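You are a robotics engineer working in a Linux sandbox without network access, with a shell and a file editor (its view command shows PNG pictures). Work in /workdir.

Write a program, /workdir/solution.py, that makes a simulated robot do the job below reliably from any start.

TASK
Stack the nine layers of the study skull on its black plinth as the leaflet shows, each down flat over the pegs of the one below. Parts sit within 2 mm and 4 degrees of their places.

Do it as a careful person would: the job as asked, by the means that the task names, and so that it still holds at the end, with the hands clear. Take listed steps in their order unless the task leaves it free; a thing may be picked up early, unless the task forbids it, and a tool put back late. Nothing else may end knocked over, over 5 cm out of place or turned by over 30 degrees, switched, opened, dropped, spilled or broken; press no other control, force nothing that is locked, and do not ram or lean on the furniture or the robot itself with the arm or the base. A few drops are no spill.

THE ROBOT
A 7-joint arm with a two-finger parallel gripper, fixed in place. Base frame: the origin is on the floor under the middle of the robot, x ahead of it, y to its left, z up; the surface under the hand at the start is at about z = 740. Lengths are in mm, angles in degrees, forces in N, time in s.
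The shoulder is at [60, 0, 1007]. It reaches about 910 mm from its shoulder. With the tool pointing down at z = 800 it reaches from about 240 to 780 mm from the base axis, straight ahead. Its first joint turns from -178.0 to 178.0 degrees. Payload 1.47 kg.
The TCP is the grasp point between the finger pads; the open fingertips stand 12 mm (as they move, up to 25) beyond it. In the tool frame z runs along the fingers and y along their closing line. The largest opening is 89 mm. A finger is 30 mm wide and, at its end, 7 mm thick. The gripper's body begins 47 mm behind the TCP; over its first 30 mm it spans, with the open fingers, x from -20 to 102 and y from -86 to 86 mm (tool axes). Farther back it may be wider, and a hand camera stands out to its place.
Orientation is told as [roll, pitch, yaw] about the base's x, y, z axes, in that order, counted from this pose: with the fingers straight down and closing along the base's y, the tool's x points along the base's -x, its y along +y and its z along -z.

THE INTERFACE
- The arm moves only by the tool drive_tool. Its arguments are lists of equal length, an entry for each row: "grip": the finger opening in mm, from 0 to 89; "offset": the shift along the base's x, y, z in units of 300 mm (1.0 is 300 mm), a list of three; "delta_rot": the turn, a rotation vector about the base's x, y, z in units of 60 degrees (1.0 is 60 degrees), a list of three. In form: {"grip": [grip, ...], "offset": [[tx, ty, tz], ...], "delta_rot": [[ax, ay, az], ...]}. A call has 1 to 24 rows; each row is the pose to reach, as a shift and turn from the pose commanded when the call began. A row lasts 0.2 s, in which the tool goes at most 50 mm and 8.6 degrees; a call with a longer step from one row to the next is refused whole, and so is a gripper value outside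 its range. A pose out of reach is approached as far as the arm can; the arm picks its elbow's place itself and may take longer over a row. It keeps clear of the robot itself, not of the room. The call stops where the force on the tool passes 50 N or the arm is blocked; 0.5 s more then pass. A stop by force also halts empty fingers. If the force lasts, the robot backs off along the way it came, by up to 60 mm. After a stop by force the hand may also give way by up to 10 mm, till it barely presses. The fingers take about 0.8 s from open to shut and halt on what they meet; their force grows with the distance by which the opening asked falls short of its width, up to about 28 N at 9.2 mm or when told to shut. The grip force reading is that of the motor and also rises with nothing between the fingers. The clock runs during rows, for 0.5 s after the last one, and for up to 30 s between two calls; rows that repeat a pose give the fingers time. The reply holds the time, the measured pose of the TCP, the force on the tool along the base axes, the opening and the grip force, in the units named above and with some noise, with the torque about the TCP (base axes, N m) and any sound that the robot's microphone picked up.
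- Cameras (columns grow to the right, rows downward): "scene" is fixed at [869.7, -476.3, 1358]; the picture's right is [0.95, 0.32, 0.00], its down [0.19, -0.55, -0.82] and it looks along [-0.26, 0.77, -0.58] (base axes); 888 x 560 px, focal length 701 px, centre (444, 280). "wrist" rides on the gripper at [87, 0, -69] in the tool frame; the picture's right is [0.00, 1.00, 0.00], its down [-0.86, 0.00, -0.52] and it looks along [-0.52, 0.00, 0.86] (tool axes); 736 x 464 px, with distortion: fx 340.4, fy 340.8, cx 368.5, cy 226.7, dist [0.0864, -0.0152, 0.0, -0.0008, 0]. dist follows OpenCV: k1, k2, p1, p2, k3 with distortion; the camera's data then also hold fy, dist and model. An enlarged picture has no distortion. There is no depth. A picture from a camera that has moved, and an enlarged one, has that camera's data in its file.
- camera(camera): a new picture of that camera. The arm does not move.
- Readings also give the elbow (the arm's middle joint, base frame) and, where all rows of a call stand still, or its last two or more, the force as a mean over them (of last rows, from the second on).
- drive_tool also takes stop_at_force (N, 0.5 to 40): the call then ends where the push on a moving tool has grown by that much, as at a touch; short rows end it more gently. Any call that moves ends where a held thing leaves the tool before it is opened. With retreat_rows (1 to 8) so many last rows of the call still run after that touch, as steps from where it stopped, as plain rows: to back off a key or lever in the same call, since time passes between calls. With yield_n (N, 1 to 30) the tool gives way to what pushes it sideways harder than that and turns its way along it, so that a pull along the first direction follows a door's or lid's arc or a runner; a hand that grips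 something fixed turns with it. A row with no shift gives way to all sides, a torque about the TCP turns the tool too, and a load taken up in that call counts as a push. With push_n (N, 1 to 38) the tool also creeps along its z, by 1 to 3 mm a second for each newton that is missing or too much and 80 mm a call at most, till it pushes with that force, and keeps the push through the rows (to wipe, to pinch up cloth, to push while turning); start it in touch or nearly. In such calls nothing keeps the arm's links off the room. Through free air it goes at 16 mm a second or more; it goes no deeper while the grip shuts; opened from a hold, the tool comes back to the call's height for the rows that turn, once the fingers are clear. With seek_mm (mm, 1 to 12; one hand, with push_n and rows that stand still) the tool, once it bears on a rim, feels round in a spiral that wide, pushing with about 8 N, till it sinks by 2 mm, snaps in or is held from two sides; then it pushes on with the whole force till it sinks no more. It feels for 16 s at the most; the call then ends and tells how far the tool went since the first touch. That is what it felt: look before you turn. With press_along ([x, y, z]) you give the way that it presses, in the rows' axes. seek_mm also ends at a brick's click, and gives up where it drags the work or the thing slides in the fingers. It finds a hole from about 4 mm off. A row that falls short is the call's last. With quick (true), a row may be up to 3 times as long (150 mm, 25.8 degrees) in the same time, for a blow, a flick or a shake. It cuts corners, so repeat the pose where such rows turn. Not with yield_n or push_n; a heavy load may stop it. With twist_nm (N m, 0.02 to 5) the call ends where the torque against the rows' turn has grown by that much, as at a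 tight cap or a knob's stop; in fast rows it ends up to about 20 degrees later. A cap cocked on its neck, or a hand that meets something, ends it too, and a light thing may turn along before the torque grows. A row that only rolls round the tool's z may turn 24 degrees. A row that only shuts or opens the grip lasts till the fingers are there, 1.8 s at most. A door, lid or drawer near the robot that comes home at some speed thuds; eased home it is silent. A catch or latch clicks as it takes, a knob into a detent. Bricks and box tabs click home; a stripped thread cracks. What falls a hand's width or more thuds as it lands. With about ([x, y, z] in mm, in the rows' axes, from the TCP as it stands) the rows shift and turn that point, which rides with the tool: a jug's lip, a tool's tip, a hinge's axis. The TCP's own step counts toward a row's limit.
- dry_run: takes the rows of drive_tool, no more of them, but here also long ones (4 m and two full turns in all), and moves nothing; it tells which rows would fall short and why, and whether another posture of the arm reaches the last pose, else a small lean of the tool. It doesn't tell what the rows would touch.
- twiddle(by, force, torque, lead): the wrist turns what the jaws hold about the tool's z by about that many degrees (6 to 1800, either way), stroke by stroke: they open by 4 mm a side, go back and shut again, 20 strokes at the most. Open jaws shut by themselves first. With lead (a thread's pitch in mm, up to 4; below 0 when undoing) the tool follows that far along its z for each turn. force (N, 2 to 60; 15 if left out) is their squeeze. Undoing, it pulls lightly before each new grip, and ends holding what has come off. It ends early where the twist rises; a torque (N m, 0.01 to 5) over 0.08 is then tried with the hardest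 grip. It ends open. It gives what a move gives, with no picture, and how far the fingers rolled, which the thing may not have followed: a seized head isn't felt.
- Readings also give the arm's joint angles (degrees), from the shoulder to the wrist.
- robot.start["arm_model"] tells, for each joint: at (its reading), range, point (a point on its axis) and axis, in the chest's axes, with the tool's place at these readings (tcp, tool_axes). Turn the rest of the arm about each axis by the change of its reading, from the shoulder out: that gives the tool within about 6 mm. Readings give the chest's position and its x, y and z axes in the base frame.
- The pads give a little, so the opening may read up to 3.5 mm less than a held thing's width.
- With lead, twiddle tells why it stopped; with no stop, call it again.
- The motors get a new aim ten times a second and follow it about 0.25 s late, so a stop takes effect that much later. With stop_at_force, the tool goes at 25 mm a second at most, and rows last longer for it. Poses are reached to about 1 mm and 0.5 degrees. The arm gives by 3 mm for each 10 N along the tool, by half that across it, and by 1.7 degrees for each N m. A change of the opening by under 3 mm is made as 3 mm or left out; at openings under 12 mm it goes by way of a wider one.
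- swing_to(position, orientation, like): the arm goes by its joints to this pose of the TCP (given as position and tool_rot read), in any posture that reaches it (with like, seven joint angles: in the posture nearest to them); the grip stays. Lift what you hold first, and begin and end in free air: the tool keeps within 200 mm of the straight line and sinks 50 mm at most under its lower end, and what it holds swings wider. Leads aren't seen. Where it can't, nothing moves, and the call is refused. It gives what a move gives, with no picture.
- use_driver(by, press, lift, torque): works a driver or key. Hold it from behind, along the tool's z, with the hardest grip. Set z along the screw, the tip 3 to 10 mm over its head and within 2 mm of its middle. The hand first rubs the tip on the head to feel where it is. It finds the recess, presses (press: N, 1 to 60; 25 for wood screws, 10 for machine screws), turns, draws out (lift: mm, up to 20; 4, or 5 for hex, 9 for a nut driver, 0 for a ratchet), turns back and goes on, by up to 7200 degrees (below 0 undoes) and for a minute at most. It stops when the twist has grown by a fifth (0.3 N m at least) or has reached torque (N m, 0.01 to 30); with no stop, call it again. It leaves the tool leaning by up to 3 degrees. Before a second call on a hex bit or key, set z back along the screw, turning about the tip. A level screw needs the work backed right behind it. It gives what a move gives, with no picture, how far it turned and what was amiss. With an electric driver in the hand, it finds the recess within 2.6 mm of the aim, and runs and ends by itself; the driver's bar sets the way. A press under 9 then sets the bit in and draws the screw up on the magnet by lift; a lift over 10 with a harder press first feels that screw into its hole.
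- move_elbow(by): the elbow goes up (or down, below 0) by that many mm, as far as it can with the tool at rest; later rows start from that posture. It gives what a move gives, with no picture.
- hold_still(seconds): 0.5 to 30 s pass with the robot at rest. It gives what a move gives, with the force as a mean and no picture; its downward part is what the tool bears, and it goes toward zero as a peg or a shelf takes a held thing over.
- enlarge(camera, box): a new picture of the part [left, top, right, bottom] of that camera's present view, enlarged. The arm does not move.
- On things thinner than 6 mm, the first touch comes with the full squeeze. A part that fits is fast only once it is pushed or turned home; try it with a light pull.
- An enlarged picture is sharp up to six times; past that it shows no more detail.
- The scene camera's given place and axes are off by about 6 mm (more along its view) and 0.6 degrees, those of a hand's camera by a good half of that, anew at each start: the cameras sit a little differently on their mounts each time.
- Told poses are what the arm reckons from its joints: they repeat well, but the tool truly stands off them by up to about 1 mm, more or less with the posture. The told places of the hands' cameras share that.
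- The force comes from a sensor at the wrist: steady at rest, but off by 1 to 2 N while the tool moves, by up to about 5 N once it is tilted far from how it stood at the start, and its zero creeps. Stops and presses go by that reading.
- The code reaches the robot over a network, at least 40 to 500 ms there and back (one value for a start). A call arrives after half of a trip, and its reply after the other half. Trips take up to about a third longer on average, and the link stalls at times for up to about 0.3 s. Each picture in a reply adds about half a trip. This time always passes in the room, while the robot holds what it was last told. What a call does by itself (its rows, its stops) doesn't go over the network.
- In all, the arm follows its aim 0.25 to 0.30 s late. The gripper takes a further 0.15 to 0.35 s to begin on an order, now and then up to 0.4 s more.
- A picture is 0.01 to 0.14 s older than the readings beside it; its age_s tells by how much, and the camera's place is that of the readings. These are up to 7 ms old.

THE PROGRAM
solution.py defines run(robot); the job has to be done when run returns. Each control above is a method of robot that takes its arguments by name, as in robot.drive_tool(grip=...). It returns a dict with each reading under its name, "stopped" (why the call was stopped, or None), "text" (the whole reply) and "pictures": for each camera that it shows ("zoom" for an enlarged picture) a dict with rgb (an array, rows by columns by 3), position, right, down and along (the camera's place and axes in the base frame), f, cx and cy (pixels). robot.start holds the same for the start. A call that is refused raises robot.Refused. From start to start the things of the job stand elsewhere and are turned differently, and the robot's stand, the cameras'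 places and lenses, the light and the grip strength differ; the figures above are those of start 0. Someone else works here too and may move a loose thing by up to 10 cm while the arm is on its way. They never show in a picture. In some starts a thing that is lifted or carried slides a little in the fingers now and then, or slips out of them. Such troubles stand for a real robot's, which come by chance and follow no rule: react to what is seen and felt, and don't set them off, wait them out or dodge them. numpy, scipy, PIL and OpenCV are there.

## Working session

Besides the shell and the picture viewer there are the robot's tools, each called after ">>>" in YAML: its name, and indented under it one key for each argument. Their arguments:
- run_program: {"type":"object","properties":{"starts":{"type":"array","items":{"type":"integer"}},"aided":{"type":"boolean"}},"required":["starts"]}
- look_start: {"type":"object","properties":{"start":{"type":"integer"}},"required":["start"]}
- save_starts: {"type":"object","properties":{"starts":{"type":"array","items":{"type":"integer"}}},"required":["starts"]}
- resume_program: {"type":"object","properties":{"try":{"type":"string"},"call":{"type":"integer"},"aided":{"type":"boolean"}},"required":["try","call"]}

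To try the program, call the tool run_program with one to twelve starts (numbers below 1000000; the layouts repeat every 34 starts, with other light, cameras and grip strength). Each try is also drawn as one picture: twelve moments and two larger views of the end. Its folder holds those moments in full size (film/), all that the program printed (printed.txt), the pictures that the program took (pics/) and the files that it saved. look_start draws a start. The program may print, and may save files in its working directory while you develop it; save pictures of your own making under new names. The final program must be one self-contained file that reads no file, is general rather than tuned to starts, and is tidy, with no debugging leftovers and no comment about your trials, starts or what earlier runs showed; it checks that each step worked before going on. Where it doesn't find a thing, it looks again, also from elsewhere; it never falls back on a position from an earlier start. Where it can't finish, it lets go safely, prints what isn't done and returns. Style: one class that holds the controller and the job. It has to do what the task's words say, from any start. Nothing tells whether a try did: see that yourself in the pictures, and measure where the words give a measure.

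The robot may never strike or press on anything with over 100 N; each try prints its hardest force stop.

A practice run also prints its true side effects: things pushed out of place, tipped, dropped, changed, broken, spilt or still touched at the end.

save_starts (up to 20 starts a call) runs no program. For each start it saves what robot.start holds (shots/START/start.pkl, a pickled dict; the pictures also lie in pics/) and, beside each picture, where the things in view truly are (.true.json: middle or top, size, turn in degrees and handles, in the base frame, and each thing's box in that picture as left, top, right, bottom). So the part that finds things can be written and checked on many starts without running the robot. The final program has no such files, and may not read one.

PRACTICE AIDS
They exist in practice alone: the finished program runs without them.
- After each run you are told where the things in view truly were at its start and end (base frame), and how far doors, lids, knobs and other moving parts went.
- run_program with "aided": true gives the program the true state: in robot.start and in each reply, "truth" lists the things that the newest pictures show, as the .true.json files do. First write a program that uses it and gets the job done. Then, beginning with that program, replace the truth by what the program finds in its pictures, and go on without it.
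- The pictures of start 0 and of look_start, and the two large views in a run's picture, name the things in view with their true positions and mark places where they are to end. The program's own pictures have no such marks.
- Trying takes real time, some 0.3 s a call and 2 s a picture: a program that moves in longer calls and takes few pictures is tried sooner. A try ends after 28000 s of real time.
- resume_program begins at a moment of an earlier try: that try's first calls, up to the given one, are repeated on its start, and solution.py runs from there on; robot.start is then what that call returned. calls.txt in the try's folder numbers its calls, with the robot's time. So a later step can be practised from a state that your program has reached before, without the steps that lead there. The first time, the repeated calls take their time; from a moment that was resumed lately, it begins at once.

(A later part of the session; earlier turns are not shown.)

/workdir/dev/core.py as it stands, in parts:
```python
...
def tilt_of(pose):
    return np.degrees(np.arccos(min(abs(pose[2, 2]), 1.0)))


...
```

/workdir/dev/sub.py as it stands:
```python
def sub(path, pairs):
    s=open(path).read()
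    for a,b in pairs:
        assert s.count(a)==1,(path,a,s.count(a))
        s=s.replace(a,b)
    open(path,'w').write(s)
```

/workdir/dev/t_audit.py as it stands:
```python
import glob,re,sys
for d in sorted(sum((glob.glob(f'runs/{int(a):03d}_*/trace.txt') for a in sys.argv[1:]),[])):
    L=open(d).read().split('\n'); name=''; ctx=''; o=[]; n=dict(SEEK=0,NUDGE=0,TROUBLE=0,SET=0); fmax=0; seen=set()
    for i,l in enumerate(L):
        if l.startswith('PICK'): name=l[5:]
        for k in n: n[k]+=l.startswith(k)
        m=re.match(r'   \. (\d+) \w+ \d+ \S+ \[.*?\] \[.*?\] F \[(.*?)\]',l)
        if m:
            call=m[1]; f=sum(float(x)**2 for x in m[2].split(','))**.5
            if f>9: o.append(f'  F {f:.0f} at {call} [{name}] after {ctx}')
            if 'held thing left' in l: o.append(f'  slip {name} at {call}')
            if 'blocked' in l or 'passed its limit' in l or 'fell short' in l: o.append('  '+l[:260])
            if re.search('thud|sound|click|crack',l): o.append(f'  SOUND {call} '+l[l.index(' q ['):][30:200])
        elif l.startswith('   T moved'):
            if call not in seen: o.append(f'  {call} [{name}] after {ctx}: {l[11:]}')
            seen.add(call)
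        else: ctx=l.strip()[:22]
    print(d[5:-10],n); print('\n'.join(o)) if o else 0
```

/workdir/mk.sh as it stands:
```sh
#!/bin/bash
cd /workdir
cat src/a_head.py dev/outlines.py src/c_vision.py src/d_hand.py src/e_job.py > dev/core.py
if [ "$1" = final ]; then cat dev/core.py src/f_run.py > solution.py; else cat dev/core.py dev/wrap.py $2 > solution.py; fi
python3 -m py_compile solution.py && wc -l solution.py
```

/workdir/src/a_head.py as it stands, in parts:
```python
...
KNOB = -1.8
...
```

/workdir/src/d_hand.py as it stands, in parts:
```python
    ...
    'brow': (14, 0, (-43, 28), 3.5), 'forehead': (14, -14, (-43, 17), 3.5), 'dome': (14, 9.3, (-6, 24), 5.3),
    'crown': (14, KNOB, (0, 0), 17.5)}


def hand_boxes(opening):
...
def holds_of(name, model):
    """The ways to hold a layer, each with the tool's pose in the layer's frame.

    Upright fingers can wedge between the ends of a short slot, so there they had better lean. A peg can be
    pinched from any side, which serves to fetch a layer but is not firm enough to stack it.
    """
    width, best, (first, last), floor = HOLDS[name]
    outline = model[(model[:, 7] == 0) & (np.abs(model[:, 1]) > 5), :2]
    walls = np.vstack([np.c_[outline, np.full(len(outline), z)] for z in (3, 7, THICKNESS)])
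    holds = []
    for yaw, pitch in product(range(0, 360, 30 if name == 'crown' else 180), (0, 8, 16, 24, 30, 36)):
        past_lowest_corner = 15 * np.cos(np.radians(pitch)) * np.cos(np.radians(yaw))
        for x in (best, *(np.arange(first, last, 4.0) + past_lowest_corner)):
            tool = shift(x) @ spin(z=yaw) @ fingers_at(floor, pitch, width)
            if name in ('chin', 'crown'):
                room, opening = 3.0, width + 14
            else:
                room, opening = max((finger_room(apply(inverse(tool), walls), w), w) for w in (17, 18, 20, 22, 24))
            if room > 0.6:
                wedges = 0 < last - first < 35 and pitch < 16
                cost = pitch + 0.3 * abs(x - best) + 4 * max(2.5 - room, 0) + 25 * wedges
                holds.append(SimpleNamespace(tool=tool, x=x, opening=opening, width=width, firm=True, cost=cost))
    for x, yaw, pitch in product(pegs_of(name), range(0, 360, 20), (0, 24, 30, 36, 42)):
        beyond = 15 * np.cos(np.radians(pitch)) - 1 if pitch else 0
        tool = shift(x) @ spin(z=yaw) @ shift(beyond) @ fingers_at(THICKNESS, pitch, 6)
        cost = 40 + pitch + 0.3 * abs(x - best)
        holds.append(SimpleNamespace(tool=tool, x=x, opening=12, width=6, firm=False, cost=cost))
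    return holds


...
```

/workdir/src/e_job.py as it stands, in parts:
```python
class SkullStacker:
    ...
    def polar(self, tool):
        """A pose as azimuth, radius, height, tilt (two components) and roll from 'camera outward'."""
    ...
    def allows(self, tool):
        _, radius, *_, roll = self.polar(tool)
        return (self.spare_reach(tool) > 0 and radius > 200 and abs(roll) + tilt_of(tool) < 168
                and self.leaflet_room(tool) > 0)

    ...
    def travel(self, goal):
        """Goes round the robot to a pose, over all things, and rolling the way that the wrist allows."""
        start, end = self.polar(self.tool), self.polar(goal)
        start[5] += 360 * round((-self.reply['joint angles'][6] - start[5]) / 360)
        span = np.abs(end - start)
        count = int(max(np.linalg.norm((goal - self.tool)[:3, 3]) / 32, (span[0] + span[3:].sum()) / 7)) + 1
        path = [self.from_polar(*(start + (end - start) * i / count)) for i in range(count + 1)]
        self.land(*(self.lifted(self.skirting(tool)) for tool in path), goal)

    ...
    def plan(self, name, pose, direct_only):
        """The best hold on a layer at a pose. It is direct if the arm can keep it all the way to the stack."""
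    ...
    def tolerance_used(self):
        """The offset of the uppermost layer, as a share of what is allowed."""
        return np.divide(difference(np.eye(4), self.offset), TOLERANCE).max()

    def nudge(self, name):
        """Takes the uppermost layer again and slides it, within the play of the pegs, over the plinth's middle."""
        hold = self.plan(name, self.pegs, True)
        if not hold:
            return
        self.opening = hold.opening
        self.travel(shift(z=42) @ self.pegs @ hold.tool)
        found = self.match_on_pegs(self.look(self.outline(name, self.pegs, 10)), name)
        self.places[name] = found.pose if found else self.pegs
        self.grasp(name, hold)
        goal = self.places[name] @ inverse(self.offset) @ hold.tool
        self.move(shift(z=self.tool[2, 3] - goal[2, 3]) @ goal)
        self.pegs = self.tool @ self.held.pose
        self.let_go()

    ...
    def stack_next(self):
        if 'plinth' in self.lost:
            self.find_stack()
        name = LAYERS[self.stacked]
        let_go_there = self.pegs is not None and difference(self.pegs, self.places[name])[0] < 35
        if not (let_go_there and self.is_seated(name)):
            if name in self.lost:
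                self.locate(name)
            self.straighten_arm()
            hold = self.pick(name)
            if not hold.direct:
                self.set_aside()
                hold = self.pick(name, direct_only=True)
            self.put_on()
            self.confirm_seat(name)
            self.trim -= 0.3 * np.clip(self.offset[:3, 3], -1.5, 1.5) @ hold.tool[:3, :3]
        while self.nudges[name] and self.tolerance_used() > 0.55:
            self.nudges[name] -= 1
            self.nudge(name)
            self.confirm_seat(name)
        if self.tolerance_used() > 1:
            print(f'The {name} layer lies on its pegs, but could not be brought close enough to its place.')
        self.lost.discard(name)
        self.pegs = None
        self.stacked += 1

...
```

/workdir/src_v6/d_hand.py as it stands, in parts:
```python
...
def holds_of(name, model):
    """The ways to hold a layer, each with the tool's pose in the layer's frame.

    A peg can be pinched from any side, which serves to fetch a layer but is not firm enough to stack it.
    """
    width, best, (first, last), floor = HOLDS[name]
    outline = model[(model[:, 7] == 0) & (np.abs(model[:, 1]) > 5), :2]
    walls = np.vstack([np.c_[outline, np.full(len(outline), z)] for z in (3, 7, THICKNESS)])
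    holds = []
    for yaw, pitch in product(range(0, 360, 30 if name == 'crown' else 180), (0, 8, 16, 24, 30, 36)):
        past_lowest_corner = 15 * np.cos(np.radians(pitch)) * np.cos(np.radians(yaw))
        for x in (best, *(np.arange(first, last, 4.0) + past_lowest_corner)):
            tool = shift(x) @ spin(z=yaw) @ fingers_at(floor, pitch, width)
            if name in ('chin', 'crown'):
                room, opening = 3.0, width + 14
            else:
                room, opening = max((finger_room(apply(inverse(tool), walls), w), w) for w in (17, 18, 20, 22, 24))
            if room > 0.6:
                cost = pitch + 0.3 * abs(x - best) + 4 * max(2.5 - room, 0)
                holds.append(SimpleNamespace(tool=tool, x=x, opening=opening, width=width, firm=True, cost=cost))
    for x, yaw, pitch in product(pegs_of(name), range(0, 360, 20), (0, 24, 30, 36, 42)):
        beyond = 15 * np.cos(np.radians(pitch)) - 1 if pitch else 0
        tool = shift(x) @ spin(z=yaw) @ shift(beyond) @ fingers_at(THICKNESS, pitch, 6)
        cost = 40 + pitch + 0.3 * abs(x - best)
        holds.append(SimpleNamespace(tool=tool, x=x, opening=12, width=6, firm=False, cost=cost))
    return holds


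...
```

```bash
cd /workdir && python3 - <<'E'
import sys
sys.path.insert(0,'dev')
from sub import sub
sub('src/d_hand.py',[('''                wedges = 0 < last - first < 35 and pitch < 16
                cost = pitch + 0.3 * abs(x - best) + 4 * max(2.5 - room, 0) + 25 * wedges
''','''                cost = pitch + 0.3 * abs(x - best) + 4 * max(2.5 - room, 0)
'''),
('''    Upright fingers can wedge between the ends of a short slot, so there they had better lean. A peg can be
    pinched from any side, which serves to fetch a layer but is not firm enough to stack it.
''','''    A peg can be pinched from any side, which serves to fetch a layer but is not firm enough to stack it.
'''),
('''    'crown': (14, KNOB, (0, 0), 17.5)}
''','''    'crown': (14, KNOB, (0, 0), 17.5)}
SHORT_SLOTS = ('lower teeth', 'dome')
''')])
sub('src/e_job.py',[
('''        """Takes the uppermost layer again and slides it, within the play of the pegs, over the plinth's middle."""
        hold = self.plan(name, self.pegs, True)
''','''        """Takes the uppermost layer again and slides it, within the play of the pegs, over the plinth's middle.

        In short slots the fingers lean, as upright they would wedge between the ends.
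        """
        self.holds[name] = [hold for hold in holds_of(name, self.models[name])
                            if name not in SHORT_SLOTS or tilt_of(hold.tool) > 12]
        hold = self.plan(name, self.pegs, True)
'''),
('self.tolerance_used() > 0.55','self.tolerance_used() > 0.5'),
('''        """Goes round the robot to a pose, over all things, and rolling the way that the wrist allows."""
        start, end = self.polar(self.tool), self.polar(goal)
''','''        """Goes round the robot to a pose, over all things, rolling as the wrist allows. A load is carried low."""
        start, end = self.polar(self.tool), self.polar(goal)
        if self.held:
            end[2] = min(start[2], end[2])
'''),
])
E
./mk.sh; python3 dev/t_audit.py 33 | cut -c1-170 | head -50
```

```text
1317 solution.py
033_start226 {'SEEK': 3, 'NUDGE': 1, 'TROUBLE': 3, 'SET': 3}
  40 [chin] after feel_down left -3.5 xy: chin [416.0, -431.0, 757.0] -86.0 -> [416.0, -429.0, 757.0] -87.0 0
  slip eye at 167
  slip eye at 182
  slip crown at 268
033_start227 {'SEEK': 0, 'NUDGE': 0, 'TROUBLE': 0, 'SET': 1}
033_start228 {'SEEK': 0, 'NUDGE': 0, 'TROUBLE': 2, 'SET': 1}
  45 [chin] after feel_down left 9.35 xy: chin [617.0, 261.0, 769.0] -52.0 -> [617.0, 261.0, 765.0] -52.0 0
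  slip cheek at 109
  185 [forehead] after M 60 measure_held fore: brow [630.0, 273.0, 821.0] -52.0 -> [632.0, 273.0, 821.0] -52.0 0
  slip crown at 219
  SOUND 219  stopped in row 9: the held thing left the tool; the commanded pose is now the measured one heard: thud stopped in row 9: the held thing left the tool; the co
033_start229 {'SEEK': 0, 'NUDGE': 0, 'TROUBLE': 0, 'SET': 0}
033_start230 {'SEEK': 0, 'NUDGE': 0, 'TROUBLE': 3, 'SET': 0}
  slip upper teeth at 84
  slip eye at 132
  slip crown at 224
  SOUND 224 17] stopped in row 18: the held thing left the tool; the commanded pose is now the measured one heard: thud stopped in row 18: the held thing left the tool; t
033_start231 {'SEEK': 0, 'NUDGE': 3, 'TROUBLE': 0, 'SET': 1}
  205 [forehead] after M 60 measure_held fore: brow [505.0, 135.0, 821.0] 128.0 -> [507.0, 134.0, 821.0] 129.0 0
033_start232 {'SEEK': 0, 'NUDGE': 0, 'TROUBLE': 4, 'SET': 1}
  slip dome at 189
  slip crown at 223
  230 [crown] after HOLD x -1.8 pitch 0 op: crown [330.0, 437.0, 762.0] 84.0 -> [334.0, 351.0, 762.0] 82.0 0
  slip crown at 245
  SOUND 245 -2] stopped in row 7: the held thing left the tool; the commanded pose is now the measured one heard: thud stopped in row 7: the held thing left the tool; the
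033_start233 {'SEEK': 0, 'NUDGE': 1, 'TROUBLE': 0, 'SET': 0}
  83 [upper teeth] after feel_down left 0.32 xy: upper teeth [550.0, -389.0, 757.0] 8.0 -> [552.0, -389.0, 757.0] 8.0 0
  99 [cheek] after PICK cheek: cheek [523.0, -255.0, 757.0] -89.0 -> [451.0, -289.0, 757.0] -89.0 0
033_start234 {'SEEK': 0, 'NUDGE': 3, 'TROUBLE': 0, 'SET': 1}
033_start235 {'SEEK': 0, 'NUDGE': 1, 'TROUBLE': 3, 'SET': 2}
  slip upper teeth at 79
  95 [upper teeth] after feel_down left 12.03 x: upper teeth [442.0, -483.0, 757.0] -82.0 -> [444.0, -482.0, 757.0] -82.0 0
  120 [cheek] after PICK cheek: cheek [607.0, -477.0, 757.0] -86.0 -> [538.0, -485.0, 757.0] -88.0 0
  slip brow at 183
  slip dome at 237
  SOUND 237 50] stopped in row 3: the held thing left the tool; the commanded pose is now the measured one heard: thud stopped in row 3: the held thing left the tool; the
  250 [dome] after feel_down left 11.63 x: dome [552.0, -134.0, 756.0] 74.0 -> [554.0, -132.0, 756.0] 74.0 0
033_start236 {'SEEK': 0, 'NUDGE': 0, 'TROUBLE': 9, 'SET': 1}
  slip dome at 204
  SOUND 204  92] stopped in row 19: the held thing left the tool; the commanded pose is now the measured one heard: thud stopped in row 19: the held thing left the tool; 
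  205 [dome] after feel_down left -0.29 x: dome [381.0, -214.0, 782.0] 85.0 -> [341.0, -238.0, 748.0] -177.0 171
033_start237 {'SEEK': 0, 'NUDGE': 0, 'TROUBLE': 1, 'SET': 1}
  slip lower teeth at 55
  165 [forehead] after feel_down left 11.77 x: forehead [420.0, 520.0, 757.0] 54.0 -> [418.0, 521.0, 757.0] 54.0 0
```

```bash
cd /workdir && cat mk.sh && wc -l src/*.py dev/outlines.py && cat src/a_head.py && cat src/f_run.py
```

```text
#!/bin/bash
cd /workdir
cat src/a_head.py dev/outlines.py src/c_vision.py src/d_hand.py src/e_job.py > dev/core.py
if [ "$1" = final ]; then cat dev/core.py src/f_run.py > solution.py; else cat dev/core.py dev/wrap.py $2 > solution.py; fi
python3 -m py_compile solution.py && wc -l solution.py
   33 src/a_head.py
  317 src/c_vision.py
   83 src/d_hand.py
  740 src/e_job.py
    4 src/f_run.py
   67 dev/outlines.py
 1244 total
"""Stacks the nine layers of the study skull on its plinth.

The hand camera finds each part by its outline. A layer is taken by its middle bar, measured again in the
fingers, lined up with the pegs below and lowered by feel. Lengths are in mm, angles in degrees, poses are
4 x 4 matrices. A layer's frame lies on its underside, midway between its holes, with x toward the face;
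the plinth's frame lies on its top, midway between its pegs.
"""
from contextlib import suppress
from itertools import product
from types import SimpleNamespace

import cv2
import numpy as np
from scipy import fft
from scipy.optimize import least_squares
from scipy.spatial.transform import Rotation

LAYERS = ('chin', 'lower teeth', 'upper teeth', 'cheek', 'eye', 'brow', 'forehead', 'dome', 'crown')
THICKNESS = 11.2
PEG_HEIGHT = 7.0
KNOB = -1.8
PLINTH_HEIGHT = 16.0
BOARD_HEIGHT = 8.0
TABLE = 740.0
LEAFLET_LEAN = 30.0
ASIDE = 115.0
TOLERANCE = (2.0, 4.0)
TROUBLES_PER_LAYER = 10
UPRIGHT = (5, 0.02, 0.02, 3)
ALL_ROUND = range(0, 360, 5)

# Outlines in tenths of a mm, with the material on their left: 'top' on the upper face, 'foot' on the
# underside, 'brim' where the upper face meets a sloping side. All but dome and crown are mirrored in y.


def run(robot):
    SkullStacker(robot).work()
```

```bash
cd /workdir && cat src/e_job.py | head -330
```

```text
class SkullStacker:
    """The controller and the job. A step that fails raises RuntimeError; work then goes on from what is seen."""

    def __init__(self, robot):
        self.robot = robot
        self.models = {name: layer_model(name) for name in LAYERS}
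        self.models.update(plinth=plinth_model(), pegs=pegs_model(), leaflet=leaflet_model())
        self.holds = {}
        self.shoulder = np.add(robot.start['chest position'], robot.start['arm_model']['point'][1])
        self.tip_error = np.eye(4)
        self.read(robot.start)
        self.opening = self.width
        self.camera = inverse(self.tool) @ camera_of(robot.start['pictures']['wrist'])
        self.mount_error = np.eye(4)
        self.places = {}
        self.spots = []
        self.lost = set()
        self.pegs = None
        self.offset = np.eye(4)
        self.trim = np.zeros(3)
        self.held = None
        self.stacked = 0
        self.nudges = dict.fromkeys(LAYERS, 3)

    # ---- Moving

    def read(self, reply):
        self.reply = reply
        self.width = reply['gripper_width']
        self.tool = frame(Rotation.from_euler('xyz', reply['tool_rot'], degrees=True).as_matrix(),
                          reply['position']) @ DOWN @ self.tip_error

    def drive(self, rows, origin, **options):
        origin, *rows = np.array([origin, *rows]) @ inverse(self.tip_error)
        self.read(self.robot.drive_tool(
            grip=[float(self.opening)] * len(rows),
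            offset=[((row[:3, 3] - origin[:3, 3]) / 300).tolist() for row in rows],
            delta_rot=[(turn_of(row[:3, :3] @ origin[:3, :3].T) / 60).tolist() for row in rows], **options))
        if self.held and (self.width < self.held.width / 2 or 'left the tool' in str(self.reply['stopped'])):
            held, self.held = self.held, None
            self.places[held.name] = self.tool @ held.pose
            self.lost.add(held.name)
            self.grip(held.opening)
            raise RuntimeError(f'the {held.name} layer has slipped out of the fingers')

    def follow(self, waypoints, step=40.0, **options):
        """Drives through the waypoints, and tells whether the tool got to the last."""
        rows = [self.tool]
        for goal in waypoints:
            start = rows[-1]
            distance, angle = difference(start, goal)
            count = int(max(distance / step, angle / 7.5)) + 1
            rows += [blend(start, goal, (i + 1) / count) for i in range(count)]
        rows += [rows[-1]] * 2
        for first in range(0, len(rows) - 1, 22):
            part = rows[first + 1:first + 23]
            self.drive(part, rows[first], **options)
            distance, angle = difference(self.tool, part[-1])
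            if self.reply['stopped'] or distance > 8 or angle > 4:
                return False
        return True

    def move(self, *waypoints, step=40.0):
        if not self.follow(waypoints, step):
            raise RuntimeError(f"the arm did not get to its goal ({self.reply['stopped'] or 'it fell short'})")

    def land(self, *waypoints):
        """Moves, ending with a distinct shift and turn, as the arm leaves out very small steps."""
        goal = waypoints[-1]
        self.move(*waypoints[:-1], shift(z=3) @ goal @ spin(z=1.4), goal)

    def feel_down(self, goal, force):
        """Goes slowly to a pose, stopping at a touch. Returns how far above it the tool ended."""
        self.follow([goal], step=1.2, stop_at_force=force)
        return self.tool[2, 3] - goal[2, 3]

    def seek_holes(self):
        """Feels round with a light push, till the held layer sinks over the pegs that it rests on."""
        self.drive([self.tool] * 2, self.tool, push_n=6, seek_mm=4, press_along=[0, 0, -1])

    def grip(self, opening):
        self.opening = opening
        self.drive([self.tool], self.tool)

    def rise(self, height, step=20.0):
        self.move(self.pulled_in(shift(z=height) @ self.tool), step=step)

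    def polar(self, tool):
        """A pose as azimuth, radius, height, tilt (two components) and roll from 'camera outward'."""
        away = tool[:3, 3] - self.shoulder
        local = (spin(z=-heading(away)) @ tool @ OUTWARD)[:3, :3]
        axis = np.cross((0, 0, 1), local[:, 2])
        tilt = axis * tilt_of(local) / max(np.linalg.norm(axis), 1e-9)
        roll = heading((turn(-tilt) @ local)[:, 0])
        return np.array([heading(away), np.hypot(*away[:2]), tool[2, 3], tilt[0], tilt[1], roll])

    def from_polar(self, azimuth, radius, z, tilt_x=0.0, tilt_y=0.0, roll=0.0):
        return (shift(*self.shoulder[:2], z) @ spin(z=azimuth) @ shift(radius) @ spin(tilt_x, tilt_y)
                @ spin(z=roll) @ OUTWARD)

    def spare_reach(self, tool):
        """How much farther the stretched arm would reach; the last two links are 247 and 76 long."""
        away = tool[:3, 3] - self.shoulder
        along = away @ tool[:3, 2]
        return 641 - np.hypot(np.sqrt(away @ away - along ** 2) - 76, along - 247)

    def bulk(self):
        """The corners of the open hand and its load, in the tool's frame."""
        parts = [hand_corners(WIDE), corners((-16, 16), (-58, 0, 58), (0, 20))]
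        if self.held:
            parts.append(self.outline(self.held.name, self.held.pose))
        return np.vstack(parts)

    def leaflet_room(self, tool):
        if 'leaflet' not in self.places:
            return np.inf
        points = apply(inverse(self.places['leaflet']) @ tool, self.bulk())
        return box_distance(points, (0, -210, -150), (310, 210, 0)) - 15

    def allows(self, tool):
        _, radius, *_, roll = self.polar(tool)
        return (self.spare_reach(tool) > 0 and radius > 200 and abs(roll) + tilt_of(tool) < 168
                and self.leaflet_room(tool) > 0)

    def pulled_in(self, tool):
        """The pose, drawn toward the robot as far as the reach and the leaflet ask."""
        inward = spin(z=self.polar(tool)[0])[:3, 0] * -4
        while min(self.spare_reach(tool) + 3, self.leaflet_room(tool)) < 0 and self.polar(tool)[1] > 250:
            tool = shift(*inward) @ tool
        return tool

    def lifted(self, tool):
        """The pose, raised till the fingers and their load pass over the loose layers and the stack."""
        lowest = apply(tool, self.bulk())[:, 2].min()
        floor = TABLE + BOARD_HEIGHT + 42
        if 'plinth' in self.places:
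            top = TABLE + PLINTH_HEIGHT + self.stacked * THICKNESS + (25 if self.held else 45)
            apart = np.linalg.norm((tool - self.places['plinth'])[:2, 3])
            floor = max(floor, top - max(apart - 180, 0))
        return self.pulled_in(shift(z=max(floor - lowest, 0)) @ tool)

    def skirting(self, tool):
        """The pose, pushed aside so that a load passes beside the stack, unless it starts from over it."""
        if not self.held:
            return tool
        start, away = ((pose @ self.held.pose - self.places['plinth'])[:2, 3] for pose in (self.tool, tool))
        berth = min(np.hypot(*start), ASIDE)
        return shift(*away * max(berth / (np.hypot(*away) + 0.1) - 1, 0)) @ tool

    def travel(self, goal):
        """Goes round the robot to a pose, over all things, rolling as the wrist allows. A load is carried low."""
        start, end = self.polar(self.tool), self.polar(goal)
        if self.held:
            end[2] = min(start[2], end[2])
        start[5] += 360 * round((-self.reply['joint angles'][6] - start[5]) / 360)
        span = np.abs(end - start)
        count = int(max(np.linalg.norm((goal - self.tool)[:3, 3]) / 32, (span[0] + span[3:].sum()) / 7)) + 1
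        path = [self.from_polar(*(start + (end - start) * i / count)) for i in range(count + 1)]
        self.land(*(self.lifted(self.skirting(tool)) for tool in path), goal)

    def straighten_arm(self):
        """Brings the elbow back on top, high over the table, where it has swung to the side."""
        if abs(self.reply['joint angles'][2]) < 25:
            return
        azimuth, *_, roll = self.polar(self.tool)
        roll = np.clip(roll, -140, 140)
        self.travel(self.from_polar(azimuth, 430, TABLE + 340, roll=roll))
        try:
            self.read(self.robot.swing_to(position=self.reply['position'], orientation=self.reply['tool_rot'],
                                          like=[float(azimuth), -10, 0, 105, 0, 65, float(-roll)]))
        except self.robot.Refused:
            self.read(self.robot.move_elbow(by=300))

    # ---- Seeing

    def look(self, around=None):
        """A view of the hand camera, enlarged to the given points, without the fingers."""
        wrist = self.robot.start['pictures']['wrist']
        whole = np.array(wrist['rgb'].shape[1::-1])
        low, high = np.zeros(2), whole
        if around is not None:
            camera = self.tool @ self.mount_error @ self.camera
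            lens = SimpleNamespace(camera=camera, f=wrist['f'], centre=np.array([wrist['cx'], wrist['cy']]))
            pixels = project(lens, around)[0]
            low, high = np.clip(pixels.min(0) - 12, 0, whole - 100), np.clip(pixels.max(0) + 12, 100, whole)
        picture = self.robot.enlarge(camera='wrist', box=[int(v) for v in (*low, *high)])['pictures']['zoom']
        view = make_view(picture, self.tool @ self.mount_error @ inverse(self.tool) @ camera_of(picture))
        tip = tip_length(self.width)
        for side in (-1, 1):
            pad = side * self.width / 2
            for spans in (((-17, 17), (pad - side, pad + 8 * side), (tip + 2, tip - 41)),
                          ((-10, 10), (pad, pad + 15 * side), (tip - 7, tip - 41)),
                          ((-17, 17), (pad + 3 * side, pad + 32 * side), (tip - 37, -60))):
                blank_out(view, apply(self.tool, corners(*spans)))
        return view

    def scene_view(self):
        picture = self.robot.camera(camera='scene')['pictures']['scene']
        return make_view(picture, camera_of(picture))

    def stand_over(self, pose, z, roll=0.0):
        """Brings the open hand over a place, to look at it."""
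        self.opening = WIDE
        self.travel(self.pulled_in(self.from_polar(*self.polar(pose)[:2], z, roll=roll)))

    def outline(self, name, pose, margin=0.0):
        points = self.models[name][:, :3]
        return apply(pose, corners(*zip(points.min(0) - [margin, margin, 0], points.max(0) + [margin, margin, 0])))

    def points_of(self, names):
        places = self.places | {LAYERS[i]: self.places['plinth'] @ seat(i) for i in range(self.stacked)}
        return np.vstack([apply(places[name], self.models[name][::4, :3]) for name in names])

    def hide(self, view, name, pose):
        """Leaves out of the view what a layer covers."""
        body = self.models[name][::5, :3]
        blank_out(view, apply(pose, np.vstack([body * [1.05, 1.05, z] for z in (0, 1)])))

    def match(self, view, name, guess, radius, angles, spread=(10, 10, 8, 15), footless=False):
        """The best fit of a thing near a guess, or None. The foot is left out where it shows no clear edge."""
        model = self.models[name]
        if footless:
            model = model[model[:, 2] > 1]
        guesses = [guess] + search(view, marks_of(name, model), guess, radius, angles, 1.5, 2)
        if angles == ALL_ROUND:
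            guesses = all_headings(name, guesses)
        best = max((fit(view, model, pose, spread) for pose in guesses), key=lambda f: f.support * f.score)
        return best if best.support > (0.5 if self.held else 0.6) and best.score > 0.15 else None

    def sight(self, name):
        """Looks at a loose thing from where the hand is, and notes its place."""
        view = self.look(self.outline(name, self.places[name], 20))
        found = self.match(view, name, self.places[name], 50, ALL_ROUND)
        if found:
            self.places[name] = found.pose
            found.upright = shows_brass(view, self.models[name], found.pose)
        return found

    def locate(self, name):
        """Finds a layer that was moved or has fallen: level or leaning near its last place, else anywhere."""
        self.lost.add(name)
        self.straighten_arm()
        last = self.places[name]
        top = TABLE + PLINTH_HEIGHT + self.stacked * THICKNESS
        near_stack = np.linalg.norm((last - self.places['plinth'])[:2, 3]) < 200
        planes = [shift(*last[:2, 3], z) for z in np.arange(TABLE + 4, (top if near_stack else TABLE) + 25, 12)]
        planes += self.leanings() if near_stack else []
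        for roll in (0, 100, -100):
            self.stand_over(last, top + 110, roll)
            view = self.look(shift(*last[:2, 3], TABLE)[:3, 3] + corners((-150, 150), (-150, 150), (10,)))
            fits = [self.match(view, name, plane, 130, ALL_ROUND)
                    for plane in planes if faces(plane, view.camera[:3, 3])]
            best = max(filter(None, fits), key=lambda found: found.score, default=None)
            if best and best.score > 0.6:
                self.places[name] = best.pose
                break
        else:
            self.survey([name])
        self.lost.discard(name)

    def leanings(self):
        """Tilted planes in which a layer may lean on the plinth or on the stack."""
        supports = [(['plinth'], [22]), (LAYERS[:self.stacked], [22, 36, 50, 64, 78])]
        return [plane for names, tilts in supports if names for tilt in tilts
                for plane in touching_planes(self.points_of(names), tilt)]

    def survey(self, names):
        """Searches the table from above, turning farther and farther from the plinth, or at first from the hand."""
        azimuth = self.polar(self.places.get('plinth', self.tool))[0]
        least = {name: 0.5 if name == 'plinth' else 0.65 for name in names}
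        best = dict(least)
        self.opening = WIDE
        self.straighten_arm()
        for swing, tilt in ((0, 40), (-30, 34), (30, 34), (-65, 34), (65, 34), (0, 20)):
            self.travel(self.from_polar(np.clip(azimuth + swing, -110, 110), 450, TABLE + 400, 0, -tilt))
            self.pick_out(self.look(), best, self.from_polar(azimuth + swing, 520, 0))
            if all(score > (0.55 if name == 'plinth' else 0.8) for name, score in best.items()):
                return
        self.pick_out(self.scene_view(), best, self.from_polar(azimuth, 520, 0))
        missing = [name for name in names if best[name] == least[name]]
        if missing:
            raise RuntimeError('not found: ' + ', '.join(missing))

    def pick_out(self, view, best, middle):
        """Notes the places of those things that this view shows better than earlier ones."""
        for index in range(self.stacked):
            self.hide(view, LAYERS[index], self.places['plinth'] @ seat(index))
        for name in [name for name, score in best.items() if score < 0.9]:
            plane = shift(*middle[:2, 3], TABLE + (PLINTH_HEIGHT if name == 'plinth' else BOARD_HEIGHT))
            model = self.models[name]
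            for guess in all_headings(name, search(view, marks_of(name, model), plane, 480, ALL_ROUND, 2.5, 4)):
                found = fit(view, model, guess, (10, 4, 4, 10), (6, 3, 2, 1.5))
                score = found.score - 0.13 * (name == 'crown' and not shows_brass(view, model, found.pose))
                if score > best[name]:
                    best[name], self.places[name] = score, found.pose

    def find_leaflet(self):
        """Finds the leaflet that stands behind the plinth, to keep the hand off it."""
        first = self.robot.start['pictures']['scene']
        plane = spin(z=heading(self.places['plinth'][:3, 3])) @ shift(700, 0, TABLE)
        for get_view in (lambda: make_view(first, camera_of(first)), self.scene_view, self.look):
            view = get_view()
            for guess in search(view, marks_of('leaflet', None), plane, 500, range(-80, 81, 2), 10, 8):
                found = fit(view, self.models['leaflet'], guess @ spin(y=LEAFLET_LEAN - 90), (40, 10, 1, 5),
                            (60, 30, 15, 8, 4))
                if found.score > 0.62:
                    self.places['leaflet'] = found.pose
                    return

    def calibrate(self):
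        """Finds how the hand camera truly sits, but for its height, by looking at one layer from several sides."""
        def stations(name):
            azimuth = self.polar(self.places[name])[0]
            middle = shift(*self.places[name][:2, 3], TABLE + BOARD_HEIGHT + THICKNESS) @ spin(z=azimuth)
            return [middle @ spin(z=roll) @ shift(x, y, z) @ OUTWARD for roll, x, y, z in (
                (-20, 40, 0, 170), (-50, 0, 50, 95), (-135, 0, 0, 70), (50, 0, -50, 95), (135, 0, 0, 70))]

        def misses(values):
            error, pose = (frame(turn(v[3:]), v[:3]) for v in (values[:6], values[6:]))
            seen = [(apply(inverse(tool @ error @ self.camera) @ last @ pose, found.points) * found.planes).sum(1)
                    + 0.15 * found.size for tool, found in sightings]
            return np.concatenate([*seen, values[:6] / [5, 5, 0.01, 0.5, 0.5, 0.5]])

        for name in sorted(LAYERS[1:6], key=lambda name: abs(self.polar(self.places[name])[1] - 470)):
            if not all(map(self.allows, stations(name))):
                continue
            sightings = []
            for station in stations(name):
```

```bash
cd /workdir && sed -n 330,740p src/e_job.py
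```

```text
            for station in stations(name):
                self.travel(station)
                found = self.sight(name)
                if not found:
                    break
                sightings.append((self.tool, found))
            else:
                last = self.places[name]
                result = least_squares(misses, np.zeros(12))
                if np.std(result.fun) < 0.3:
                    self.mount_error = frame(turn(result.x[3:6]), result.x[:3])
                    return
        raise RuntimeError('the hand camera could not be calibrated')

    def view_plinth(self):
        """A view from over one end of the plinth, where none of its sides shows."""
        plinth = levelled(self.places['plinth'])
        ends = [plinth @ spin(z=yaw) @ shift(5, 0, self.stacked * THICKNESS + 130) @ spin(y=-10) @ OUTWARD
                for yaw in (0, 180)]
        self.opening = WIDE
        self.travel(self.pulled_in(min(ends, key=lambda end: abs(self.polar(end)[5]))))
        return self.look(np.vstack([self.outline('plinth', plinth, 8),
                                    self.outline(LAYERS[self.stacked], plinth @ seat(self.stacked), 8)]))

    def calibrate_height(self):
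        """Sets the hand camera's height on the tool by the plinth, whose top is at a known height."""
        found = self.match(self.view_plinth(), 'plinth', levelled(self.places['plinth']), 30, range(-10, 11, 5),
                           (10, 10, 0.3, 15))
        if not found:
            raise RuntimeError('the plinth is not where it was')
        excess = found.pose[2, 3] - TABLE - PLINTH_HEIGHT
        self.mount_error = shift(z=excess) @ self.mount_error
        self.places['plinth'] = levelled(found.pose, TABLE + PLINTH_HEIGHT)

    def calibrate_tips(self, floor):
        """Finds how far the fingertips truly stand out, by lowering them on a surface whose height was seen.

        Tells whether they got down to it.
        """
        lowest = apply(self.tool, corners((-15, 15), (0,), (tip_length(self.width),)))[:, 2].min()
        early = self.feel_down(shift(z=floor - 7 - lowest) @ self.tool, 4) - 7
        if abs(early) < 5.5:
            self.tip_error = self.tip_error @ shift(z=early)
            self.camera = shift(z=-early) @ self.camera
            self.read(self.reply)
        return early < 5.5

    # ---- Picking

    def can_hold(self, tool, things, opening=WIDE):
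        return (self.allows(tool) and self.allows(shift(z=25) @ tool)
                and apply(tool, hand_corners(opening))[:, 2].min() > TABLE + BOARD_HEIGHT + 4
                and hand_room(apply(inverse(tool), things), opening) > PEG_HEIGHT)

    def plan(self, name, pose, direct_only):
        """The best hold on a layer at a pose. It is direct if the arm can keep it all the way to the stack."""
        if name not in self.holds:
            self.holds[name] = holds_of(name, self.models[name])
        target = self.places['plinth'] @ seat(LAYERS.index(name))
        things = self.points_of({'plinth', *LAYERS} - {name})
        best, least = None, np.inf
        for hold in sorted(self.holds[name], key=lambda hold: hold.cost):
            tool = pose @ hold.tool
            if (hold.cost < least and (hold.firm or not direct_only) and self.can_hold(tool, things, hold.opening)
                    and finger_room(apply(inverse(pose @ shift(z=15) @ hold.tool), things), hold.opening) > 0):
                upright = tilt_of(hold.tool) < 20
                hold.direct = hold.firm and (upright or direct_only) and self.can_hold(target @ hold.tool, things)
                crowded = min(finger_room(apply(inverse(tool), things), w) for w in (hold.width, hold.opening)) < 1
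                rolls = [abs(self.polar(end @ hold.tool)[5]) for end in (pose, target)[:1 + hold.direct]]
                hold.effort = (hold.cost + 50 * (not hold.direct) + 150 * crowded + 2 * max(tilt_of(tool) - 42, 0)
                               + sum(0.01 * roll + 0.5 * max(roll - 140, 0) for roll in rolls))
                if hold.effort < least and (hold.direct or not direct_only):
                    best, least = hold, hold.effort
        return best

    def shun(self, name, hold):
        """Has the next plan prefer holds from other directions."""
        for similar in self.holds[name]:
            similar.cost += 50 * (difference(similar.tool, hold.tool)[1] < 15)

    def approach(self, name, direct_only):
        """Brings the fingers over a layer, looking at it again till it lies where it was last seen."""
        for _ in range(6):
            before = self.places[name]
            hold = self.plan(name, before, direct_only)
            if not hold:
                self.lost.add(name)
                raise RuntimeError(f'the {name} layer lies where the hand cannot take it')
            self.opening = hold.opening
            try:
                self.travel(self.pulled_in(before @ shift(z=42) @ hold.tool))
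            except RuntimeError:
                self.shun(name, hold)
                raise
            found = self.sight(name)
            if not found:
                self.locate(name)
                continue
            distance, angle = difference(before, found.pose)
            if distance < 15 and angle < 8 and self.spare_reach(found.pose @ hold.tool) > -3:
                if not found.upright:
                    self.shun(name, hold)
                    raise RuntimeError(f'the {name} layer lies upside down')
                return hold
        raise RuntimeError(f'the hand could not be brought to the {name} layer')

    def grasp(self, name, hold):
        pose = self.places[name]
        self.land(pose @ shift(z=15) @ hold.tool)
        flat_on_board = tilt_of(pose) < 1.5 and abs(pose[2, 3] - TABLE - BOARD_HEIGHT) < 3
        blocked = name == 'chin' and hold.firm and flat_on_board and not self.calibrate_tips(pose[2, 3])
        press = 0 if hold.firm else 1.8
        reached = not blocked and self.feel_down(pose @ shift(z=-press) @ hold.tool, 5) < 2.5 + press
        if reached:
            self.grip(0)
        if not (reached and max(hold.width - 5, 2) < self.width < hold.width + 3):
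            self.grip(hold.opening)
            for similar in self.holds[name]:
                similar.cost += 50 * (abs(similar.x - hold.x) < 3 and similar.firm == hold.firm)
            raise RuntimeError(f'the fingers did not get hold of the {name} layer')
        self.held = SimpleNamespace(name=name, pose=inverse(self.tool) @ pose, width=self.width,
                                    opening=max(hold.opening, self.width + 3.8))
        del self.holds[name]

    def pick(self, name, direct_only=False):
        hold = self.approach(name, direct_only)
        self.grasp(name, hold)
        self.rise(15, step=5)
        return hold

    def measure_held(self):
        """Finds how the layer sits in the fingers, and tells whether it was seen."""
        expected = self.tool @ self.held.pose
        view = self.look(self.outline(self.held.name, expected, 8))
        found = self.match(view, self.held.name, expected, 20, range(-20, 21, 4), (5, 5, 8, 8))
        if found:
            self.held.pose = inverse(self.tool) @ found.pose
        return bool(found)

    def free_place(self):
        """A place where a layer once lay, clear of all things, from which the held one can be taken directly."""
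        name = self.held.name
        things = self.points_of({'plinth', *LAYERS} - {name})
        box = self.outline(name, np.eye(4))[:, :2]
        options = []
        for (azimuth, radius), inward, yaw in product(self.spots, (0, 50, 100), range(0, 360, 30)):
            pose = self.from_polar(azimuth, radius - inward, TABLE + BOARD_HEIGHT, roll=yaw) @ OUTWARD
            tool = pose @ inverse(self.held.pose)
            room = box_distance(apply(inverse(pose), things)[:, :2], box.min(0), box.max(0))
            if room > 10 and (not inward or radius - inward > 520) and self.can_hold(tool, things):
                distance, angle = difference(self.tool, tool)
                cost = 2 * inward + max(radius - 640, 0) + 0.1 * distance + 0.3 * angle - 3 * min(room, 30)
                options.append((cost, pose))
        best, least = None, np.inf
        for cost, pose in sorted(options, key=lambda option: option[0])[:40]:
            hold = cost < least and self.plan(name, pose, True)
            if hold and cost + 5 * hold.effort < least:
                best, least = pose, cost + 5 * hold.effort
        if best is None:
            raise RuntimeError(f'there is no free place for the {name} layer')
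        return best

    def set_aside(self):
        self.travel(shift(z=20) @ self.free_place() @ inverse(self.held.pose))
        self.put_down()

    def put_down(self):
        """Lowers the held layer on what is below it, and lets go."""
        height = (self.tool @ self.held.pose)[2, 3] - TABLE
        self.feel_down(shift(z=-height - 4) @ self.tool, 4)
        self.let_go()

    def let_go(self):
        """Opens the fingers a little and draws them out.

        Shutting them then tells whether the layer came along; if so, it is set back and they are wiggled free.
        """
        held, self.held = self.held, None
        down = self.tool
        self.places[held.name] = down @ held.pose
        for wiggle in (0, 4, -5, 6, -7):
            self.grip(held.opening)
            if wiggle:
                self.move(*(down @ spin(z=share * wiggle) for share in (1, -1, 0.5, 0)))
            self.rise(26, step=5)
            self.grip(0)
            if self.width < held.width / 2:
                self.grip(WIDE)
                return
            self.feel_down(down, 4)
        self.held = held
        raise RuntimeError(f'the {held.name} layer hangs on the fingers')

    # ---- Stacking

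    def sight_top(self, margin, radius, angles):
        """Notes the plinth's place by what is uppermost on it, and tells whether that was seen."""
        name, place = (LAYERS[self.stacked - 1], seat(self.stacked - 1)) if self.stacked else ('pegs', np.eye(4))
        expected = levelled(self.places['plinth'], TABLE + PLINTH_HEIGHT) @ place
        view = self.look(self.outline(name, expected, margin))
        if self.held:
            self.hide(view, self.held.name, self.tool @ self.held.pose)
        found = self.match(view, name, expected, radius, angles, (10, 3, 0.2, 10), footless=name in LAYERS)
        if not found or abs((found.pose - expected)[2, 3]) > 5:
            return False
        self.places['plinth'] = levelled(found.pose) @ inverse(place)
        return True

    def measure_stack(self):
        """Looks past the held layer at the top of the stack, and notes where its pegs will put that layer."""
        def merit(tool):
            _, radius, *_, roll = self.polar(tool)
            return (min(self.spare_reach(tool), self.leaflet_room(tool), radius - 215, 30)
                    - 5 * max(abs(roll) - 160, 0) - 0.06 * difference(self.tool, tool)[0] - 0.01 * radius)

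        for _ in range(3):
            before = levelled(self.places['plinth'])
            goal = before @ seat(self.stacked) @ inverse(self.held.pose)
            aside = max((shift(z=60) @ goal @ shift(0, side * ASIDE) for side in (-1, 1)), key=merit)
            self.travel(self.pulled_in(aside))
            if not self.measure_held():
                raise RuntimeError(f'the {self.held.name} layer is not seen in the fingers')
            if not self.sight_top(10, 30, range(-20, 21, 4)):
                break
            distance, angle = difference(before, self.places['plinth'])
            if distance < 15 and angle < 8:
                self.pegs = self.places['plinth'] @ seat(self.stacked)
                return
        self.lost.add('plinth')
        raise RuntimeError('the stack is not where it was')

    def aim(self):
        """The place over the pegs that makes up, within their play, for the offset of the layer below."""
        back = -self.offset[:2, 3] * 0.8 / max(np.hypot(*self.offset[:2, 3]), 0.8)
        return self.pegs @ shift(*back) @ spin(z=-np.clip(heading(self.offset[:3, 0]), -0.6, 0.6))

    def put_on(self):
        """Lowers the held layer over the pegs until it lies flat, and lets go."""
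        def above(height):
            return shift(z=height) @ self.aim() @ inverse(self.held.pose) @ shift(*self.trim)

        def gap():
            return (self.tool - above(0))[2, 3]

        for _ in range(3):
            self.measure_stack()
            self.land(above(30), above(PEG_HEIGHT + 4))
            if self.held.name != 'crown' and self.measure_held():
                self.land(above(PEG_HEIGHT + 4))
            for _ in range(2):
                if gap() > 1.5:
                    self.feel_down(above(-8), 6)
            if 1.5 < gap() < PEG_HEIGHT + 2:
                self.seek_holes()
            if abs(gap()) < 2.5:
                self.pegs[:2, 3] = (self.tool @ self.held.pose)[:2, 3]
                self.let_go()
                return
            self.rise(20, step=5)
        raise RuntimeError(f'the {self.held.name} layer does not go over the pegs')

    def is_seated(self, name):
        """Looks whether a layer lies flat on its pegs, and notes its offset from its place on the plinth."""
        self.pegs = levelled(self.pegs, TABLE + PLINTH_HEIGHT + self.stacked * THICKNESS)
        if name == 'crown' and not all(map(self.knob_in_place, (0, 80))):
            return False
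        view = self.view_plinth()
        found = self.match_on_pegs(view, name)
        free = found if name == 'crown' else self.match(view, name, self.pegs, 10, [0], footless=True)
        if not (found and free):
            return False
        off = inverse(self.pegs) @ free.pose
        if np.hypot(*off[:2, 3]) > 3.5 or abs(off[2, 3]) > 2.5 or tilt_of(off) > 1.5:
            return False
        implied = found.pose @ inverse(seat(self.stacked))
        for index in range(self.stacked + 1):
            self.hide(view, LAYERS[index], implied @ seat(index))
        plinth = self.match(view, 'plinth', implied, 5, [0], UPRIGHT)
        if not plinth or difference(implied, plinth.pose)[0] > 4.5:
            self.lost.add('plinth')
            return False
        self.offset = inverse(plinth.pose @ seat(self.stacked)) @ found.pose
        return True

    def match_on_pegs(self, view, name):
        return self.match(view, name, self.pegs, 10, [0], UPRIGHT, footless=True)

    def knob_in_place(self, roll):
        """Of a seated crown only the knob stands out; seen from two sides, it tells place and height."""
        self.stand_over(self.pegs, self.pegs[2, 3] + 95, roll)
        found = self.match_on_pegs(self.look(self.outline('crown', self.pegs, 10)), 'crown')
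        return bool(found) and difference(self.pegs, found.pose)[0] < 2.8

    def confirm_seat(self, name):
        if not self.is_seated(name):
            self.lost.add(name)
            raise RuntimeError(f'the {name} layer does not lie flat in its place')

    def tolerance_used(self):
        """The offset of the uppermost layer, as a share of what is allowed."""
        return np.divide(difference(np.eye(4), self.offset), TOLERANCE).max()

    def nudge(self, name):
        """Takes the uppermost layer again and slides it, within the play of the pegs, over the plinth's middle.

        In short slots the fingers lean, as upright they would wedge between the ends.
        """
        self.holds[name] = [hold for hold in holds_of(name, self.models[name])
                            if name not in SHORT_SLOTS or tilt_of(hold.tool) > 12]
        hold = self.plan(name, self.pegs, True)
        if not hold:
            return
        self.opening = hold.opening
        self.travel(shift(z=42) @ self.pegs @ hold.tool)
        found = self.match_on_pegs(self.look(self.outline(name, self.pegs, 10)), name)
        self.places[name] = found.pose if found else self.pegs
        self.grasp(name, hold)
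        goal = self.places[name] @ inverse(self.offset) @ hold.tool
        self.move(shift(z=self.tool[2, 3] - goal[2, 3]) @ goal)
        self.pegs = self.tool @ self.held.pose
        self.let_go()

    def find_stack(self):
        """Finds the bare plinth anew, or the stack by its uppermost layer, unless a stray one may hide that."""
        def seen_from(roll):
            top = self.places['plinth'] @ seat(self.stacked)
            self.stand_over(top, top[2, 3] + 130, roll)
            return self.sight_top(110, 120, ALL_ROUND)

        if not self.stacked:
            self.survey(['plinth'])
        elif LAYERS[self.stacked] not in self.lost and not any(map(seen_from, (0, 100, -100))):
            self.stacked -= 1
            self.lost.add(LAYERS[self.stacked])
            self.offset = np.eye(4)
        self.lost.discard('plinth')
        self.pegs = None

    # ---- The job

    def prepare(self):
        """Finds all things, and calibrates the hand camera."""
        self.rise(max(TABLE + 340 - self.tool[2, 3], 0))
        self.survey(['plinth'])
        self.survey(['plinth', *LAYERS])
        self.find_leaflet()
        spots = [self.polar(self.places[name])[:2] for name in LAYERS]
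        self.calibrate()
        self.calibrate_height()
        self.spots = spots

    def stack_next(self):
        if 'plinth' in self.lost:
            self.find_stack()
        name = LAYERS[self.stacked]
        let_go_there = self.pegs is not None and difference(self.pegs, self.places[name])[0] < 35
        if not (let_go_there and self.is_seated(name)):
            if name in self.lost:
                self.locate(name)
            self.straighten_arm()
            hold = self.pick(name)
            if not hold.direct:
                self.set_aside()
                hold = self.pick(name, direct_only=True)
            self.put_on()
            self.confirm_seat(name)
            self.trim -= 0.3 * np.clip(self.offset[:3, 3], -1.5, 1.5) @ hold.tool[:3, :3]
        while self.nudges[name] and self.tolerance_used() > 0.5:
            self.nudges[name] -= 1
            self.nudge(name)
            self.confirm_seat(name)
        if self.tolerance_used() > 1:
            print(f'The {name} layer lies on its pegs, but could not be brought close enough to its place.')
        self.lost.discard(name)
        self.pegs = None
        self.stacked += 1

    def clear_hand(self):
        """Draws the hand out of wherever it is, and empties it."""
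        self.rise(25, step=8)
        if self.held:
            self.set_aside()

    def withdraw(self):
        """Lets go of what is still held, and lifts the hand clear."""
        for step in (self.set_aside, self.put_down, self.let_go):
            with suppress(RuntimeError, self.robot.Refused):
                if self.held:
                    step()
        with suppress(RuntimeError, self.robot.Refused):
            self.rise(80)

    def work(self):
        troubles, in_trouble = [0] * len(LAYERS), False
        while self.stacked < len(LAYERS) and max(troubles) < TROUBLES_PER_LAYER:
            try:
                if in_trouble:
                    self.clear_hand()
                if not self.spots:
                    self.prepare()
                self.stack_next()
                in_trouble = False
            except (RuntimeError, self.robot.Refused) as trouble:
                print(f'Trouble: {trouble}.')
                troubles[self.stacked] += 1
                in_trouble = True
        self.withdraw()
        if self.stacked < len(LAYERS):
            print('Giving up. Not stacked: ' + ', '.join(LAYERS[self.stacked:]) + '.')
        else:
            print('All nine layers are stacked.')
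```

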